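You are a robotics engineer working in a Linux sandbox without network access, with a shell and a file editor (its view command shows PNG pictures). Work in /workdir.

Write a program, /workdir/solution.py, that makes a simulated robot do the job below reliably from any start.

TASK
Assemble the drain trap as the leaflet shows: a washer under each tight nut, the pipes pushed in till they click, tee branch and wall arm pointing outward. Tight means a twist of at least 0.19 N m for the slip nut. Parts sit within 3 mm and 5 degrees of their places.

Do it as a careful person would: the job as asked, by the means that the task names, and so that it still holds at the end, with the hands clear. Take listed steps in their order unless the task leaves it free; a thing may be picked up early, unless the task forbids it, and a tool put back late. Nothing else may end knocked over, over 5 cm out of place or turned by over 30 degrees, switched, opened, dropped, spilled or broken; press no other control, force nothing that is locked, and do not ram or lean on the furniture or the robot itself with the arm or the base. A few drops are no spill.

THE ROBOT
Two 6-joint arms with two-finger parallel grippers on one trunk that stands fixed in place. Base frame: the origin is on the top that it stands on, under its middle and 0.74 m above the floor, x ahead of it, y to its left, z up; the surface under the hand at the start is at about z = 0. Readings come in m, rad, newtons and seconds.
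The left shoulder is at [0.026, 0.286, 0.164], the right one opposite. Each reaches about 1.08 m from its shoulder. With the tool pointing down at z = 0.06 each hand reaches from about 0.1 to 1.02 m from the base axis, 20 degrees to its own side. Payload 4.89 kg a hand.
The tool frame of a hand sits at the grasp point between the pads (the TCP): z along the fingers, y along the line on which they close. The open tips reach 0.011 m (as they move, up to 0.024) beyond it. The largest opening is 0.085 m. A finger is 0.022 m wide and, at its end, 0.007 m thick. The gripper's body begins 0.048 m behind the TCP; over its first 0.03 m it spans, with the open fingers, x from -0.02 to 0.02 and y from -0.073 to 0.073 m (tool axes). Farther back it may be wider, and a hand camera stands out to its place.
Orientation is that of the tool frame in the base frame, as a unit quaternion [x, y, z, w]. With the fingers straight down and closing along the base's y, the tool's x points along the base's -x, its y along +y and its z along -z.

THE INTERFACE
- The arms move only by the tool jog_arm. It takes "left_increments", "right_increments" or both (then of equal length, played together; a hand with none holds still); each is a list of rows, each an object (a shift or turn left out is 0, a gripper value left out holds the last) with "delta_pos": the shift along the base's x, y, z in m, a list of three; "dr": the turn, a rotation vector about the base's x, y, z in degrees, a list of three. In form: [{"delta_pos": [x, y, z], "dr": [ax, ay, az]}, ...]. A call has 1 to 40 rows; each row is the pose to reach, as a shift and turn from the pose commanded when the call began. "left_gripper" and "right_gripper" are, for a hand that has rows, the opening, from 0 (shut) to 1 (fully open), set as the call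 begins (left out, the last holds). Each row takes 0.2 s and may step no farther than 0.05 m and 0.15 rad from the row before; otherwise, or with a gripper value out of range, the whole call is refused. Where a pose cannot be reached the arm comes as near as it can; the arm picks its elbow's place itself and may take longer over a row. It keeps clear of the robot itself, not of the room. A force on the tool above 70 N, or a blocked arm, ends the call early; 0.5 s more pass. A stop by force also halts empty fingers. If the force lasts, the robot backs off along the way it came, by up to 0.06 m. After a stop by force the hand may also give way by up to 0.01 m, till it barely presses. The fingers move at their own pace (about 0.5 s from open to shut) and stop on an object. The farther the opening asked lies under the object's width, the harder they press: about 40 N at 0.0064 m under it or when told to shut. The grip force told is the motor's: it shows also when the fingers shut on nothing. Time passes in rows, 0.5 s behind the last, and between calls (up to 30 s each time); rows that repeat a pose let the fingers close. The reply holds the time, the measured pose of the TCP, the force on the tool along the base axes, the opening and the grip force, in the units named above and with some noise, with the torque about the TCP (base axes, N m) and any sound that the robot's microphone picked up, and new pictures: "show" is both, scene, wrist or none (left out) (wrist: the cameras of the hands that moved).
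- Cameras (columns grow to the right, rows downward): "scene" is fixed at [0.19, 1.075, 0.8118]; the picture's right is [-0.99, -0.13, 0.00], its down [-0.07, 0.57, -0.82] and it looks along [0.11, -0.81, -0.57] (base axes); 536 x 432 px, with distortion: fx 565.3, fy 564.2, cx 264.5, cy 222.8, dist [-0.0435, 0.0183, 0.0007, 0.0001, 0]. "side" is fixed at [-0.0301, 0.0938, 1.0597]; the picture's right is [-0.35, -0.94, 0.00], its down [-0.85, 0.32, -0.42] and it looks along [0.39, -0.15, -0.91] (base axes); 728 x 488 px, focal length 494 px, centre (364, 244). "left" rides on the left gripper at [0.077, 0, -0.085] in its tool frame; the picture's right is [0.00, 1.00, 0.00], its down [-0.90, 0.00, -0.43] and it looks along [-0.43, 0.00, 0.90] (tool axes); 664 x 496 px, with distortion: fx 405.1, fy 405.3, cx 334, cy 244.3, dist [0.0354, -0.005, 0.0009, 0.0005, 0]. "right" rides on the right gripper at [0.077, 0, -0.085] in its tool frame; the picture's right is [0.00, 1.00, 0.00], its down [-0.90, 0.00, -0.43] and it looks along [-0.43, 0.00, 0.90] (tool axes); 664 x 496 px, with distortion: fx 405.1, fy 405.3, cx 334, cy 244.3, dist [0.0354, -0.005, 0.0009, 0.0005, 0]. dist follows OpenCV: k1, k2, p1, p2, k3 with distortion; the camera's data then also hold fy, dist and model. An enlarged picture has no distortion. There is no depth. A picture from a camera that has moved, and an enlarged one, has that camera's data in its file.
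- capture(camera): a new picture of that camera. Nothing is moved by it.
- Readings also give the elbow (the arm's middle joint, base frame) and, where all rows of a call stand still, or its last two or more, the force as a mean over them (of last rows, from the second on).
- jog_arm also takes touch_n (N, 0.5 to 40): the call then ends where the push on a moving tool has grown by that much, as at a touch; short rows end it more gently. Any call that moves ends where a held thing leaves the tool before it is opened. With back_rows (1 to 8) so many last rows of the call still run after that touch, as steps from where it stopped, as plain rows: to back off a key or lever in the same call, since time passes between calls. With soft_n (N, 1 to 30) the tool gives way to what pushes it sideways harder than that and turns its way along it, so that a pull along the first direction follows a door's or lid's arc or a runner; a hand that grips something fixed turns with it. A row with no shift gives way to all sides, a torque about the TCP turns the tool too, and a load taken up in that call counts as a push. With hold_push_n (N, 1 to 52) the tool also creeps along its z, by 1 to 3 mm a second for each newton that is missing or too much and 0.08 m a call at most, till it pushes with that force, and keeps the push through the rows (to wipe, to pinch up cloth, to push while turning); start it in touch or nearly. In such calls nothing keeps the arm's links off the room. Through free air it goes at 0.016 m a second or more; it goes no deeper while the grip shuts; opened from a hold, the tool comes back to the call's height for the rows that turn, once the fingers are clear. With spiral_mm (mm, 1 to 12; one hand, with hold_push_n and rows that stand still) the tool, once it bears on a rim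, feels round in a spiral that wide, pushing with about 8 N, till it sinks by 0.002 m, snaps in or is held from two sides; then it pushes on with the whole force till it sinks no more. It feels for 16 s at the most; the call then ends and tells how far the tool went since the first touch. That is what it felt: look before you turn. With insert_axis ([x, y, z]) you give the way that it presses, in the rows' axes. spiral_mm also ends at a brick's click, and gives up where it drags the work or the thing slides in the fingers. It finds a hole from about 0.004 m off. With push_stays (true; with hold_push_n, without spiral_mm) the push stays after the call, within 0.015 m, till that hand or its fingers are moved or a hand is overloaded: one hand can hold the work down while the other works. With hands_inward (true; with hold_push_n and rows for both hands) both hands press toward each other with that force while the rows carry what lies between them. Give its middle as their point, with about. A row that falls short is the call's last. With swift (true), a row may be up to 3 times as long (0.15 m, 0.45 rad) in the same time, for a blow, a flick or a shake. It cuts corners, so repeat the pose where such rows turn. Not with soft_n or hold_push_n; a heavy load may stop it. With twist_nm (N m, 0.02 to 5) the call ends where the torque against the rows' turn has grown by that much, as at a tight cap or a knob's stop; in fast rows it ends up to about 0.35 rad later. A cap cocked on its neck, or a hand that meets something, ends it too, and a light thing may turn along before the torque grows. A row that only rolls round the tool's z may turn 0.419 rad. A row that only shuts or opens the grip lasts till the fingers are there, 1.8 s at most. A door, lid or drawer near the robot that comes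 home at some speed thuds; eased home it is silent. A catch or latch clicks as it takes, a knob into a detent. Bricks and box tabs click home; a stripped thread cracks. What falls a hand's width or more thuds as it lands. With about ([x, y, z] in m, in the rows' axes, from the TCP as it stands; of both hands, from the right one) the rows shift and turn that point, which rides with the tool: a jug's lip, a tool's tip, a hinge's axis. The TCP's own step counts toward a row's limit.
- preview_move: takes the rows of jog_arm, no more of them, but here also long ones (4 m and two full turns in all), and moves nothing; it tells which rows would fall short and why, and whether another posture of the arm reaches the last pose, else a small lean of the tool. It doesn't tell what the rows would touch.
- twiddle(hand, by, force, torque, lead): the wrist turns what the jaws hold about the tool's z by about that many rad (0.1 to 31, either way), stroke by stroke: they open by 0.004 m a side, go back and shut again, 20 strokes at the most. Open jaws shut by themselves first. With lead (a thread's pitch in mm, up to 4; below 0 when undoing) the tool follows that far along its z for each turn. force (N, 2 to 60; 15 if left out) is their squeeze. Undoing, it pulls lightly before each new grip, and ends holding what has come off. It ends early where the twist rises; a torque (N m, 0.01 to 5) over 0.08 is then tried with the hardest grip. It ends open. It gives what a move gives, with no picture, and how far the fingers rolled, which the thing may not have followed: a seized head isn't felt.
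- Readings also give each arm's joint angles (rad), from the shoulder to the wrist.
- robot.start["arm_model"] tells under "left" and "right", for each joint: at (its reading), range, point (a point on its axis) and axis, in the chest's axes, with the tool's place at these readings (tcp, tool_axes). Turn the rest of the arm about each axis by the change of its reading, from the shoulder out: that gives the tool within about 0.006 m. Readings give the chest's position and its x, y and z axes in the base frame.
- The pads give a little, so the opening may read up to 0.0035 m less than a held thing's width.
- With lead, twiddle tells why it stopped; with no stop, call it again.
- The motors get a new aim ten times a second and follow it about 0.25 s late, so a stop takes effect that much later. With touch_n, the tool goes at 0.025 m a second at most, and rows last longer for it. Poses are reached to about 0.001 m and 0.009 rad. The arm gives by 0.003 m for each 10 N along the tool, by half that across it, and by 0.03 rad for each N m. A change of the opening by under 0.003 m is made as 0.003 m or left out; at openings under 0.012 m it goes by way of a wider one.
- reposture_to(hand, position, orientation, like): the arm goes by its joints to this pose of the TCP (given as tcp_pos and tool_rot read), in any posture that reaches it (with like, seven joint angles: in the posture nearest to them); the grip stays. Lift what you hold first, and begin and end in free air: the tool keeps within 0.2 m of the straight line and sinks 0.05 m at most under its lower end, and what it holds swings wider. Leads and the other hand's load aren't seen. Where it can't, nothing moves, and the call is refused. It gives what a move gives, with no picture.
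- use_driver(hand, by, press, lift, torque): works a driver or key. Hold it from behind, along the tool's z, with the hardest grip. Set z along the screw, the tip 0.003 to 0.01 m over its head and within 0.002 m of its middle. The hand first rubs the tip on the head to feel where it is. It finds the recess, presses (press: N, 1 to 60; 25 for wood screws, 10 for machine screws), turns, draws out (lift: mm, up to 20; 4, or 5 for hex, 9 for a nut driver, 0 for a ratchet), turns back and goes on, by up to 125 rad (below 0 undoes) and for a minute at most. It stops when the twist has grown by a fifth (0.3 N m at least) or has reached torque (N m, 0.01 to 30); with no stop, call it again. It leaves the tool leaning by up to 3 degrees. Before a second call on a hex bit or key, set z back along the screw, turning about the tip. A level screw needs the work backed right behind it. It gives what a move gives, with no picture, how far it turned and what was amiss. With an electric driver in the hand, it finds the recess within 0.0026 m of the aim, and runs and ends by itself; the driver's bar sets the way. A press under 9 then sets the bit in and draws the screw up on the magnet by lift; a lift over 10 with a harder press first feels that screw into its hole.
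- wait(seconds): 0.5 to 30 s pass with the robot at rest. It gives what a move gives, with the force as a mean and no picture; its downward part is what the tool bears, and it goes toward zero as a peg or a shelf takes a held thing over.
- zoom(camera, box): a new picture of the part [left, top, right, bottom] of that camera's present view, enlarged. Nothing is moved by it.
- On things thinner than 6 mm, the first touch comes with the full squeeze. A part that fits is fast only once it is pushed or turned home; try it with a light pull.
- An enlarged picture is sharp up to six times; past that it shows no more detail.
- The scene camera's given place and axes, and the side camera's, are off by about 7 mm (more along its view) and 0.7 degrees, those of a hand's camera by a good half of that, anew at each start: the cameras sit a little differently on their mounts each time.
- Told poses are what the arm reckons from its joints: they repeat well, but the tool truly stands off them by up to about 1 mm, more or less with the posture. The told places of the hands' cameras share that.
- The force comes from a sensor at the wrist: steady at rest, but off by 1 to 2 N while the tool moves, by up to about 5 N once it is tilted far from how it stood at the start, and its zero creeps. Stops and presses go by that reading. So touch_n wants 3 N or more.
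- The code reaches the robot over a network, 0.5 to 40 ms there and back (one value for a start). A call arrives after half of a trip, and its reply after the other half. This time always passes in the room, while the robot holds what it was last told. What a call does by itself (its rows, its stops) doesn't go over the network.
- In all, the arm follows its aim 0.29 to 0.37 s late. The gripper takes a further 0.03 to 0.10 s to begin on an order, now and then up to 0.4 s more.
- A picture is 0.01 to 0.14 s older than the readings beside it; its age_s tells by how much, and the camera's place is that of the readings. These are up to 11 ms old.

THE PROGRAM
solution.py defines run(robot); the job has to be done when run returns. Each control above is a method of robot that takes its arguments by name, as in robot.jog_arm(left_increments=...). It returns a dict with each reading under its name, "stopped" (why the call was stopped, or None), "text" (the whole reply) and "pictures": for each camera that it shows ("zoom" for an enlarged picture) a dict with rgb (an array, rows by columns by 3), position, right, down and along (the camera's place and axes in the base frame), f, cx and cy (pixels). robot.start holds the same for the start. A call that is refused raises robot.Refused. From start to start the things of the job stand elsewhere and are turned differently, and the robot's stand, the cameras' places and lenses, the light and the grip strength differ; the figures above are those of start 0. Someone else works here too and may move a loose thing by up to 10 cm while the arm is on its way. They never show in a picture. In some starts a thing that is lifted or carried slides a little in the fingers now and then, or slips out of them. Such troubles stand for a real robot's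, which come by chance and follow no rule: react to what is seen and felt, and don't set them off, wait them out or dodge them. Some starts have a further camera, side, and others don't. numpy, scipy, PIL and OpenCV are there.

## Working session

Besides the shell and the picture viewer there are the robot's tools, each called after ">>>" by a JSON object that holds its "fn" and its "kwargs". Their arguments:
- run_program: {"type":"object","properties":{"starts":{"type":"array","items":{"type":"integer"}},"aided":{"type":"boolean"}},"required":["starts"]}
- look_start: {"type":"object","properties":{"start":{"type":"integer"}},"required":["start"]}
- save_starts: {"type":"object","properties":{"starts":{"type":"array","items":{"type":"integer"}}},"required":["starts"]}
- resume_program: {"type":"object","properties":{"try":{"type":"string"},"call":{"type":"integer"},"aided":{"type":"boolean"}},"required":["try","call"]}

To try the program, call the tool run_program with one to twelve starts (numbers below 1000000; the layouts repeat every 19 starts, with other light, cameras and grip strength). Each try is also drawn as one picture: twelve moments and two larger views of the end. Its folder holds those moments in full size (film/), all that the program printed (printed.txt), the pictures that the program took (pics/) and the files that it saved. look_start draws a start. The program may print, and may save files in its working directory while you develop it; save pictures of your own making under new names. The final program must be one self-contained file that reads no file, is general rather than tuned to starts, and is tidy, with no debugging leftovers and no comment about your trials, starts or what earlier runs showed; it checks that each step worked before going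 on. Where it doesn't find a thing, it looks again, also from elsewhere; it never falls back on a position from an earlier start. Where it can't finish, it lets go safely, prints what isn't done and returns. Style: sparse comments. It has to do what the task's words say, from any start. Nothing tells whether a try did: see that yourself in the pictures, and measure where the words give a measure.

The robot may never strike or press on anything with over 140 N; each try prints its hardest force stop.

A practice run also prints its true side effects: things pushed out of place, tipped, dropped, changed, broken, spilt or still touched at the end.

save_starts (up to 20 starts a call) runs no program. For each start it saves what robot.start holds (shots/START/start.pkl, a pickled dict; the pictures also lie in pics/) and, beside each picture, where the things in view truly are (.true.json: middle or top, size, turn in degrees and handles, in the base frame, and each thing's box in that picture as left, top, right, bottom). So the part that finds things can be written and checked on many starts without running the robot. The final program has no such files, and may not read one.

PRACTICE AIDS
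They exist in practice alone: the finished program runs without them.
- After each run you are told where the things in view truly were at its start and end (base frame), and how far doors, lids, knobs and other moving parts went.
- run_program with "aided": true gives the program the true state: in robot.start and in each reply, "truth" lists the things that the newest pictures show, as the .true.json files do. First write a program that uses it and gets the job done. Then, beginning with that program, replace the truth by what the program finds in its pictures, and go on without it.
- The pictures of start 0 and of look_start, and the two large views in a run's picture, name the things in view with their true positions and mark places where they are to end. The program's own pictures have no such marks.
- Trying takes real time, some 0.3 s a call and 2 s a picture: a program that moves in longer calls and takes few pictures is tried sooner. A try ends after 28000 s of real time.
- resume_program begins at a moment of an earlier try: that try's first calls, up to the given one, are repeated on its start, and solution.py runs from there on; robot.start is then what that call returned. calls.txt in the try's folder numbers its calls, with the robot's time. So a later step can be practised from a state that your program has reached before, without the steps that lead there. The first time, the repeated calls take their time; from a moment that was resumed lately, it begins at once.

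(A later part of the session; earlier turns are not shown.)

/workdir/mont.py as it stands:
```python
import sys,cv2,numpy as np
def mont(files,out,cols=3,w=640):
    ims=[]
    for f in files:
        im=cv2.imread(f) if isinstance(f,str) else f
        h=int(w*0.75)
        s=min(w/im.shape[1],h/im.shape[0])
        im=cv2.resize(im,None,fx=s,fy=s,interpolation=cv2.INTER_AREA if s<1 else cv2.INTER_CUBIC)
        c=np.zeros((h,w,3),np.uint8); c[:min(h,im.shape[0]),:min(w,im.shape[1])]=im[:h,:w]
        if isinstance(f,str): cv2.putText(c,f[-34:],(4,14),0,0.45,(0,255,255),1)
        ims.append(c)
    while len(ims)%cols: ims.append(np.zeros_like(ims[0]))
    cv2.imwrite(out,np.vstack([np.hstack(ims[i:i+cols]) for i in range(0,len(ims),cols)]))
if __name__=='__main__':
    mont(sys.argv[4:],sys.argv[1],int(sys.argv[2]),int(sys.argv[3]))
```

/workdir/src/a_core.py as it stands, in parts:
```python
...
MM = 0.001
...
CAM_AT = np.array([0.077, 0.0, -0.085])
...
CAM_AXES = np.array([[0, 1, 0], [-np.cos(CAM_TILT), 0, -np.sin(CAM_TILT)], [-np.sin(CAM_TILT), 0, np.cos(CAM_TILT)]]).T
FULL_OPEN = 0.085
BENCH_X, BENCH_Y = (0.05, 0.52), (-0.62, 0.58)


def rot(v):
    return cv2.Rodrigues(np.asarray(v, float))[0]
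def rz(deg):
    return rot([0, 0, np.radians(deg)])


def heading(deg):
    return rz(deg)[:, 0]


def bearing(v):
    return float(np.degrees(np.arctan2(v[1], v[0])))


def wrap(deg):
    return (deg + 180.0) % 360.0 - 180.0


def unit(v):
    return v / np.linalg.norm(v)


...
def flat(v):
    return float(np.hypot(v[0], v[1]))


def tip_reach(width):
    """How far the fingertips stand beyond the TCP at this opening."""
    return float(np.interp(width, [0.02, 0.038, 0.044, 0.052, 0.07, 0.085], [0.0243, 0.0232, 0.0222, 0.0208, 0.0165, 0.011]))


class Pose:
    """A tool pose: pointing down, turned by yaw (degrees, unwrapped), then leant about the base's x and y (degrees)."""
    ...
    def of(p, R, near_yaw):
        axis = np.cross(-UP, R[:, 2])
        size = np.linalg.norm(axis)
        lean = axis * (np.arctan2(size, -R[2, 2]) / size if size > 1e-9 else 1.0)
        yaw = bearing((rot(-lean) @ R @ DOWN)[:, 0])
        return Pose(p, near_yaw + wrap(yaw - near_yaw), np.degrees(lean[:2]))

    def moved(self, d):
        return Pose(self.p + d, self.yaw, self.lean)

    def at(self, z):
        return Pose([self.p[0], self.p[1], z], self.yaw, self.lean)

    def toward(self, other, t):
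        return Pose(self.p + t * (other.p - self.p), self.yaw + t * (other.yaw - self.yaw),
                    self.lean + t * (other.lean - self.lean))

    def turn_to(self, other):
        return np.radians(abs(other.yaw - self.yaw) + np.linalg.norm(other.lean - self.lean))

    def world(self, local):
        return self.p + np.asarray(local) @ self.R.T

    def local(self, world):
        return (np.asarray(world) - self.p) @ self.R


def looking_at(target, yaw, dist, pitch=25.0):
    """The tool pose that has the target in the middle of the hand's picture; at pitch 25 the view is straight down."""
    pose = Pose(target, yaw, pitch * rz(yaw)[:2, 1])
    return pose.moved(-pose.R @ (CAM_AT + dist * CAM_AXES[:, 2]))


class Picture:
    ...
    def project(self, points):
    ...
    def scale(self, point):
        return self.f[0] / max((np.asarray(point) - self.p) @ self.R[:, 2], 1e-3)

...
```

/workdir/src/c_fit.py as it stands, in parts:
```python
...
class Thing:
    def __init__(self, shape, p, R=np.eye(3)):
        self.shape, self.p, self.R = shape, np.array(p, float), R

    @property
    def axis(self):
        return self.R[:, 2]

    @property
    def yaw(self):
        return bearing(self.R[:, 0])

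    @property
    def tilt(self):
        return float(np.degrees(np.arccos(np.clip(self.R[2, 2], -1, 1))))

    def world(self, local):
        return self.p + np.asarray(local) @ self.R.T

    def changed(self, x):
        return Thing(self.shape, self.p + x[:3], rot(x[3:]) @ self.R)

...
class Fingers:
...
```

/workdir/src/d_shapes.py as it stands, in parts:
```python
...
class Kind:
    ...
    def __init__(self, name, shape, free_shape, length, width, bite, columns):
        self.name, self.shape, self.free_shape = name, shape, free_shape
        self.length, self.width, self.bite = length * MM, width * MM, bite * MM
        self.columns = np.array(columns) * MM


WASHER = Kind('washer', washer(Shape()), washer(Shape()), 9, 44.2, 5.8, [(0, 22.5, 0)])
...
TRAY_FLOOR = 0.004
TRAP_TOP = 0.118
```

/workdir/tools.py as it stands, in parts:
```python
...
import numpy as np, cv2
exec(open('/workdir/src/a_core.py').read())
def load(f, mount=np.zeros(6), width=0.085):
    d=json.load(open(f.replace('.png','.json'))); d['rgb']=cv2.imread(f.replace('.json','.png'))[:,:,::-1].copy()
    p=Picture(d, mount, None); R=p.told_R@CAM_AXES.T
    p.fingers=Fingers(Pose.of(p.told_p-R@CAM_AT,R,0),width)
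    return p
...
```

```bash
cd /workdir && cp src/b_arm.py b_arm_old.py && cat > src/b_arm.py <<'E'


class Trouble(Exception):
    """A step did not work out; it may be tried again."""


class Arm:
    def __init__(self, robot, name):
        self.robot, self.name = robot, name
        self.side = 1.0 if name == 'left' else -1.0
        self.mount = np.zeros(6)
        self.lens = robot.start['pictures'][name]
        self.shoulder = np.add(robot.start['arm_model'][name]['point'][0], robot.start['chest position'])
        self.read(robot.start)
        self.resume()

    def read(self, reply):
        n = self.name
        joints = reply[n + '_joint angles']
        self.pose = Pose.of(reply[n + '_tcp_pos'], Rot.from_quat(reply[n + '_tool_rot']).as_matrix(),
                            self.side * np.degrees(joints[6] - joints[0]))
        self.force = np.array(reply.get(n + '_mean force', reply[n + '_wrist_force']))
        self.torque = np.array(reply[n + '_torque'])
        self.width = reply[n + '_grip_width']
        self.stopped = reply.get('stopped')
        self.heard = str(reply.get('heard') or '')
        self.reply = reply  #DEV
        if self.heard or self.stopped and 'touch' not in self.stopped: note('  !', self.heard, '|', (self.stopped or '')[:110])  #DEV

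    def resume(self):
        """Rows count from the commanded pose, which after a stop is known only by the readings."""
        self.aim, self.readings = self.pose, 1

    def rows(self, poses):
        turns = [Rot.from_matrix(pose.R @ self.aim.R.T).as_rotvec(degrees=True) for pose in poses]
        return {self.name + '_increments': [{'delta_pos': (pose.p - self.aim.p).tolist(), 'dr': turn.tolist()}
                                            for pose, turn in zip(poses, turns)]}

    def jog(self, poses, opening=None, **options):
        if opening is not None:
            options[self.name + '_gripper'] = float(np.clip(opening / FULL_OPEN, 0, 1))
        self.read(self.robot.jog_arm(**self.rows(poses), **options))
        self.aim = poses[-1]
        if self.stopped or 'hold_push_n' in options:
            self.resume()

    def steps(self, way, step, turn):
        poses, last = [], self.aim
        for pose in way:
            n = int(np.ceil(max(np.linalg.norm(pose.p - last.p) / step, last.turn_to(pose) / turn, 1e-3)))
            poses += [last.toward(pose, (i + 1) / n) for i in range(n)]
            last = pose
        return poses

    def move(self, *way, step=0.03, turn=0.13, opening=None, **options):
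        poses = self.steps(way, step, turn) + [way[-1]] * 2
        for i in range(0, len(poses), 40):
            self.jog(poses[i:i + 40], opening, **options)
            if self.stopped:
                return False
        return True

    def go(self, *way, **options):
        """Moves through free air to the end of the way."""
        for _ in range(3):
            if not self.move(*way, **options):
                raise Trouble('the arm was stopped on its way')
            off = np.linalg.norm(self.pose.p - self.aim.p)
            if off < 1.5 * MM and self.pose.turn_to(self.aim) < 0.02:
                self.readings = min(self.readings + 1, 5)
                self.aim = self.aim.toward(self.pose, 1 / self.readings)
                return
            self.resume()
            if off > 0.02:
                break
            way = way[-1:]
        if off > 3 * MM:
            raise Trouble('the arm fell short of its goal')

    def shift(self, d, **options):
        return self.move(self.aim.moved(d), **options)

    def grip(self, opening):
        self.jog([self.aim] * 5, opening)

    def can(self, *way):
        text = self.robot.preview_move(**self.rows(self.steps(way, 1.0, 1.5)))['text']
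        self.why = text  #DEV
        return 'fall short' not in text

    def links(self, pose):
        """The wrist's middle and the forearm's two ends at this pose, the wrist's roll (degrees) and the stretch."""
        z = pose.R[:, 2]
        wrist = pose.p - 0.242 * z
        azimuth = bearing(wrist - self.shoulder) + self.side * np.degrees(np.arcsin(min(0.134 / flat(wrist - self.shoulder), 1)))
        across = heading(azimuth + 90)
        link = unit(np.cross(z, across))
        roll = pose.yaw - azimuth
        roll += wrap(np.degrees(np.arctan2(-link @ pose.R[:, 1], -link @ pose.R[:, 0])) - roll)
        end = wrist - 0.1 * link + self.side * 0.134 * across
        stretch = np.linalg.norm(end - self.shoulder)
        along = (end - self.shoulder) / stretch
        c = np.clip((0.425 ** 2 + stretch ** 2 - 0.392 ** 2) / (2 * 0.425 * stretch), -1, 1)
        elbow = self.shoulder + 0.425 * (c * along + np.sqrt(1 - c * c) * np.cross(along, across))
        return wrist, end, elbow, roll, stretch

    def shot(self, data):
        return Picture(data, self.mount, Fingers(self.pose, self.width))

    def picture(self):
        return self.shot(self.robot.capture(camera=self.name)['pictures'][self.name])

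    def zoom(self, centre, radius):
        R = self.pose.R @ CAM_AXES
        view = self.shot(dict(self.lens, position=self.pose.world(CAM_AT), right=R[:, 0], down=R[:, 1], along=R[:, 2]))
        half = np.clip(radius * view.scale(centre), view.h / 12, view.h / 2) * np.array([view.w / view.h, 1.0])
        uv = np.clip(view.project(centre), half, [view.w, view.h] - half)
        box = [int(round(v)) for v in (*(uv - half), *(uv + half))]
        return self.shot(self.robot.zoom(camera=self.name, box=box)['pictures']['zoom'])
E
cat > t7.py <<'E'
from tools import *
def note(*a): pass
exec(open('src/b_arm.py').read())
class R: pass
r=R(); r.start=pickle.load(open('shots/0/start.pkl','rb'))
for n in ('left','right'):
    a=Arm(r,n); print(a.links(a.pose), a.pose.yaw, r.start[n+'_joint angles'], r.start[n+'_elbow'])
a=Arm(r,'left')
for yaw in (-200,-90,0,100): print(yaw, a.links(Pose([.22,0,.15],yaw))[3:], a.links(Pose([.22,0,.15],yaw,20*rz(yaw)[:2,1]))[3:])
for s in range(19):
    st=pickle.load(open(f'shots/{s}/start.pkl','rb')); print(s, st['arm_model']['left']['point'][0], st['chest position'], np.round(st['left_tcp_pos'],2), np.round(st['right_tcp_pos'],2), list(st['pictures']))
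E
python3 t7.py
```

```text
(array([0.54, 0.16, 0.56]), array([0.47, 0.32, 0.56]), array([0.09, 0.41, 0.59]), np.float64(14.199168516311214), np.float64(0.5836919547136143)) 0.0 [0.248, 0.084, 0.0, 1.552, 1.634, 1.569, 0.248] [0.0922, 0.4051, 0.5881]
(array([ 0.59, -0.39,  0.59]), array([ 0.47, -0.5 ,  0.59]), array([ 0.08, -0.42,  0.59]), np.float64(11.080959866216103), np.float64(0.5924928845897252)) 0.11459152082900914 [-0.192, 0.054, 0.0, 1.522, 1.576, 1.573, -0.192] [0.0841, -0.418, 0.588]
-200 (np.float64(-148.19248719600796), np.float64(0.4003075571924212)) (np.float64(-143.13282077928264), np.float64(0.3369922872063142))
-90 (np.float64(-38.192487196007974), np.float64(0.4003075571924212)) (np.float64(-30.770519239419862), np.float64(0.4806060910672197))
0 (np.float64(51.807512803992026), np.float64(0.4003075571924212)) (np.float64(42.167532413108034), np.float64(0.43995330290881585))
100 (np.float64(151.807512803992), np.float64(0.4003075571924212)) (np.float64(147.05489102815756), np.float64(0.30881439718466874))
0 [0.06, 0.42, 0.0] [0.0, 0.0001, 0.1641] [0.54 0.16 0.32] [ 0.59 -0.39  0.34] ['scene', 'right', 'left', 'side']
1 [0.06, 0.42, 0.0] [0.0, 0.0, 0.1639] [0.56 0.24 0.33] [ 0.63 -0.37  0.32] ['scene', 'right', 'left', 'side']
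2 [0.06, 0.42, 0.0] [0.0, -0.0001, 0.1639] [0.53 0.19 0.36] [ 0.43 -0.19  0.37] ['scene', 'right', 'left', 'side']
3 [0.06, 0.42, 0.0] [0.0, 0.0, 0.1641] [0.53 0.19 0.26] [ 0.61 -0.34  0.31] ['scene', 'right', 'left', 'side']
4 [0.06, 0.42, 0.0] [0.0001, -0.0001, 0.1639] [0.56 0.   0.35] [ 0.44 -0.35  0.36] ['scene', 'right', 'left', 'side']
5 [0.06, 0.42, 0.0] [-0.0002, 0.0001, 0.1641] [0.54 0.16 0.35] [ 0.49 -0.27  0.36] ['scene', 'right', 'left', 'side']
6 [0.06, 0.42, 0.0] [0.0002, -0.0002, 0.164] [0.54 0.17 0.33] [ 0.53 -0.43  0.27] ['scene', 'right', 'left', 'side']
7 [0.06, 0.42, 0.0] [-0.0001, -0.0001, 0.1639] [0.54 0.16 0.34] [ 0.62 -0.28  0.34] ['scene', 'right', 'left', 'side']
8 [0.06, 0.42, 0.0] [-0.0001, 0.0001, 0.164] [0.55 0.12 0.34] [ 0.49 -0.27  0.36] ['scene', 'right', 'left', 'side']
9 [0.06, 0.42, 0.0] [0.0001, 0.0, 0.164] [0.53 0.18 0.34] [ 0.68 -0.34  0.27] ['scene', 'right', 'left', 'side']
10 [0.06, 0.42, 0.0] [0.0, -0.0, 0.1641] [0.59 0.14 0.32] [ 0.5  -0.25  0.33] ['scene', 'right', 'left', 'side']
11 [0.06, 0.42, 0.0] [-0.0001, -0.0001, 0.1639] [0.52 0.2  0.3 ] [ 0.49 -0.27  0.33] ['scene', 'right', 'left', 'side']
12 [0.06, 0.42, 0.0] [-0.0, -0.0001, 0.164] [ 0.47 -0.01  0.28] [ 0.34 -0.72  0.33] ['scene', 'right', 'left', 'side']
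13 [0.06, 0.42, 0.0] [0.0001, 0.0001, 0.1641] [0.56 0.01 0.32] [ 0.36 -0.72  0.34] ['scene', 'right', 'left', 'side']
14 [0.06, 0.42, 0.0] [0.0, -0.0002, 0.1639] [0.64 0.23 0.26] [ 0.59 -0.34  0.32] ['scene', 'right', 'left', 'side']
15 [0.06, 0.42, 0.0] [-0.0, -0.0003, 0.1641] [0.57 0.23 0.29] [ 0.49 -0.27  0.27] ['scene', 'right', 'left', 'side']
16 [0.06, 0.42, 0.0] [0.0001, -0.0001, 0.1639] [ 0.56 -0.05  0.32] [ 0.49 -0.63  0.34] ['scene', 'right', 'left', 'side']
17 [0.06, 0.42, 0.0] [-0.0001, 0.0, 0.164] [0.53 0.18 0.35] [ 0.53 -0.19  0.35] ['scene', 'right', 'left', 'side']
18 [0.06, 0.42, 0.0] [-0.0001, -0.0001, 0.1641] [0.55 0.13 0.26] [ 0.57 -0.29  0.3 ] ['scene', 'right', 'left', 'side']
```

```bash
cd /workdir && python3 - <<'E'
import re
p='src/d_shapes.py'; s=open(p).read()
s=s.replace("""        self.columns = np.array(columns) * MM
""","""        self.columns = np.array(columns) * MM
        shape.kind = free_shape.kind = self
""")
s=s.replace("TRAP_TOP = 0.118","TRAP_TOP = 0.118\nBOARD_TOP = 0.018")
open(p,'w').write(s)
p='src/c_fit.py'; s=open(p).read()
s=s.replace("""    @property
    def axis(self):""","""    @property
    def kind(self):
        return self.shape.kind

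    @property
    def axis(self):""")
s=s.replace("""    def changed(self, x):""","""    def local(self, world):
        return (np.asarray(world) - self.p) @ self.R

    def on(self, frame):
        return Thing(self.shape, frame.world(self.p), frame.R @ self.R)

    def within(self, frame):
        return Thing(self.shape, frame.local(self.p), frame.R.T @ self.R)

    def changed(self, x):""")
open(p,'w').write(s)
E
cat > src/f_scene.py <<'E'


def hand_balls(opening):
    """The hand as balls (x, y, z, radius) in the tool frame."""
    tip, y = tip_reach(opening) / MM, opening / 2 / MM
    balls = [(0, 0, -90, 40), (0, 0, -125, 42), (0, 0, -160, 45), (0, 0, -200, 45), (0, 0, -242, 55),
             (77, 0, -97, 28), (50, 0, -118, 25)]
    for s in (1, -1):
        balls += [(x, s * (y + 4), tip - z, 4.5) for x in (-7, 0, 7) for z in (4.5, 13)]
        balls += [(0, s * (y + 11), tip - 29, 12), (0, s * (y + 15), tip - 55, 16), (0, s * (46 + 0.24 * y), -66, 19)]
    return np.array(balls) * MM


def clutter_height(x):
    """Beyond the work, the bench holds other people's things."""
    return np.clip((x - 0.37) * 1.6, 0, 0.28)


class Scene:
    """What stands on the bench and what the hand holds, and the ways that keep the hand clear of it."""

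    def __init__(self, arm):
        self.arm = arm
        self.trap = None
        self.loose, self.fitted = [], []
        self.held = None

    def assembly(self):
        return [part.on(self.trap) for part in self.fitted]

    def floor(self, p):
        x, y, _ = np.abs(self.trap.local(p))
        return BOARD_TOP if x < 0.095 and y < 0.075 else TRAY_FLOOR

    def columns(self, but=None):
        """Everything in the way as upright columns (x, y, radius, top), except for what stands at one place."""
        columns = [(0.0, 0.0, 0.0, 0.0)]
        if self.trap:
            columns += [(*self.trap.world([x, 0, 0])[:2], 0.026, TRAP_TOP) for x in (-0.046, 0.046)]
            columns += [(*self.trap.world([x, 0, 0])[:2], 0.036, 0.085) for x in (-0.035, 0, 0.035)]
            columns += [(*self.trap.world([x, y, 0])[:2], 0.03, BOARD_TOP) for x in np.linspace(-0.07, 0.07, 5) for y in (-0.05, 0, 0.05)]
            for part in self.loose + self.assembly():
                if but is None or flat(part.p - but) > 0.012:
                    columns += [(*part.world([x, 0, 0])[:2], r, part.p[2] + top) for x, r, top in part.kind.columns]
        return np.array([c for c in columns if but is None or flat(np.subtract(c[:2], but[:2])) > 0.012])

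    def bodies(self, pose, opening):
        """The hand and its load as rounded discs: middles, radii of the discs, roundings."""
        balls = hand_balls(opening)
        rows = np.column_stack([pose.world(balls[:, :3]), np.zeros(len(balls)), balls[:, 3]])
        if self.held:
            part = self.held.on(pose)
            lows = [(*part.world([x, 0, top - 2 * r if x else -part.kind.length]), r, 0) for x, r, top in part.kind.columns]
            rows = np.vstack([rows, lows])
        return rows[:, :3], rows[:, 3], rows[:, 4]

    def cost(self, pose, opening, but=None, room=12 * MM):
        """How awkward a pose is; infinite where it is out of reach or touches something."""
        wrist, end, elbow, roll, stretch = self.arm.links(pose)
        if abs(roll) > MAX_ROLL or not 0.15 < stretch < 0.805:
            return np.inf
        p, disc, round_ = self.bodies(pose, opening)
        forearm = np.vstack([np.linspace(end, elbow, 8), (end + wrist) / 2])
        p, disc, round_ = np.vstack([p, forearm]), np.append(disc, np.zeros(9)), np.append(round_, np.full(9, 0.06))
        columns = np.vstack([self.columns(but), MAST])
        beside = np.linalg.norm(p[:, None, :2] - columns[:, :2], axis=2) - columns[:, 2] - disc[:, None]
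        above = p[:, 2:] - columns[:, 3]
        gap = (np.hypot(np.maximum(beside, 0), np.maximum(above, 0)) - round_[:, None]).min()
        if gap < 1.5 * MM:
            return np.inf
        clutter = np.max(clutter_height(p[:, 0] + disc + 0.7 * round_) - (p[:, 2] - round_))
        return (6 * max(1 - gap / room, 0) ** 2 + (max(clutter, 0) / 0.015) ** 2 + (max(abs(roll) - 130, 0) / 30) ** 2
                + (max(0.18 - stretch, stretch - 0.76, 0) / 0.02) ** 2)

    def safe_height(self, pose, opening, margin=0.022):
        p, disc, round_ = self.bodies(pose, opening)
        columns = self.columns()
        near = np.linalg.norm(p[:, None, :2] - columns[:, :2], axis=2) < columns[:, 2] + (disc + round_ + margin)[:, None]
        floor = np.maximum(np.max(near * columns[:, 3], 1), TRAP_TOP) + margin
        floor = np.maximum(floor, clutter_height(p[:, 0] + disc + round_))
        return pose.p[2] + np.max(floor - (p[:, 2] - round_))

    def lifted(self, pose):
        return pose.at(max(pose.p[2], self.safe_height(pose, self.arm.width)))

    def routes(self, goal):
        """Ways up, across and down to the goal."""
        start = self.arm.aim
        ts = np.linspace(0, 1, int(np.clip(max(flat(goal.p - start.p) / 0.03, start.turn_to(goal) / 0.25) + 2, 2, 24)))
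        for bow in ((0, 0, 0), (0.07, 0, 0.03)):
            way = [start.toward(goal, t).moved(np.sin(np.pi * t) * np.array(bow)) for t in ts]
            z = np.array([self.lifted(pose).p[2] for pose in way])
            z = np.maximum.reduce([z, np.append(z[1:], 0), np.append(0, z[:-1])])
            z = np.minimum(np.maximum.accumulate(z), np.maximum.accumulate(z[::-1])[::-1])
            yield [pose.at(height) for pose, height in zip(way, z)] + [goal]

    def reach(self, options, opening=None):
        """Takes (cost, poses) options, goes to the first pose of the best one whose poses can all be reached, and returns it."""
        options = [option for option in options if option[0] < np.inf]
        costs = np.array([option[0] for option in options])
        wrists = np.array([self.arm.links(option[1][-1])[0] for option in options])
        for _ in range(min(len(options), 20)):
            i = int(costs.argmin())
            poses = options[i][1]
            for way in self.routes(poses[0]):
                if self.arm.can(*way, *poses[1:]):
                    self.arm.go(*way, opening=opening)
                    return options[i]
            note('  no', show(poses[-1]), 'cost %.1f' % costs[i], self.arm.why[:150].replace('\n', ' '))  #DEV
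            costs += 2 * np.exp(-np.sum((wrists - wrists[i]) ** 2, 1) / 0.03 ** 2)
            costs[i] = np.inf
        raise Trouble('the place is out of reach')

    def look(self, target, distance, pitch=25, yaws=None, spread=0.3):
        """Brings the hand's camera to bear on the target, from the first of the yaws if it can."""
        arm, options = self.arm, []
        yaws = arm.aim.yaw + np.array([0, -30, 30, -60, 60, -100, 100, -140, 140, -180, 180]) if yaws is None else yaws
        for i, yaw in enumerate(yaws):
            for change in (0, -10, 10, -25):
                poses = [looking_at(target, yaw, distance + more, pitch + change) for more in np.arange(0, 0.25, 0.02)]
                for pose in [pose for pose in poses if self.safe_height(pose, arm.width) <= pose.p[2]][:1]:
                    farther = np.linalg.norm(pose.p - poses[0].p)
                    options.append((spread * i + abs(change) / 10 + farther / 0.06 + self.cost(pose, arm.width), [pose]))
        self.reach(options)
E
cat >> src/a_core.py <<'E'
E
python3 - <<'E'
p='/workdir/src/a_core.py'; s=open(p).read()
s=s.replace("BENCH_X, BENCH_Y = (0.05, 0.52), (-0.62, 0.58)\n","BENCH_X, BENCH_Y = (0.05, 0.52), (-0.62, 0.58)\nMAST = (0.0, 0.0, 0.04, 1.2)\nMAX_ROLL = 169.0\n")
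open(p,'w').write(s)
E
cat > src/dev.py <<'E'
import time  #DEV
np.set_printoptions(suppress=True, linewidth=200, precision=1)  #DEV
def note(*a): print(*a, flush=True)  #DEV
def show(t): return '%s y%.1f ' % (t.p * 1e3, t.yaw) + ('l%s' % t.lean if hasattr(t, 'lean') else 't%.1f s%.2f' % (t.tilt, getattr(t, 'share', 0)))  #DEV
E
```

```text
(no output)
```

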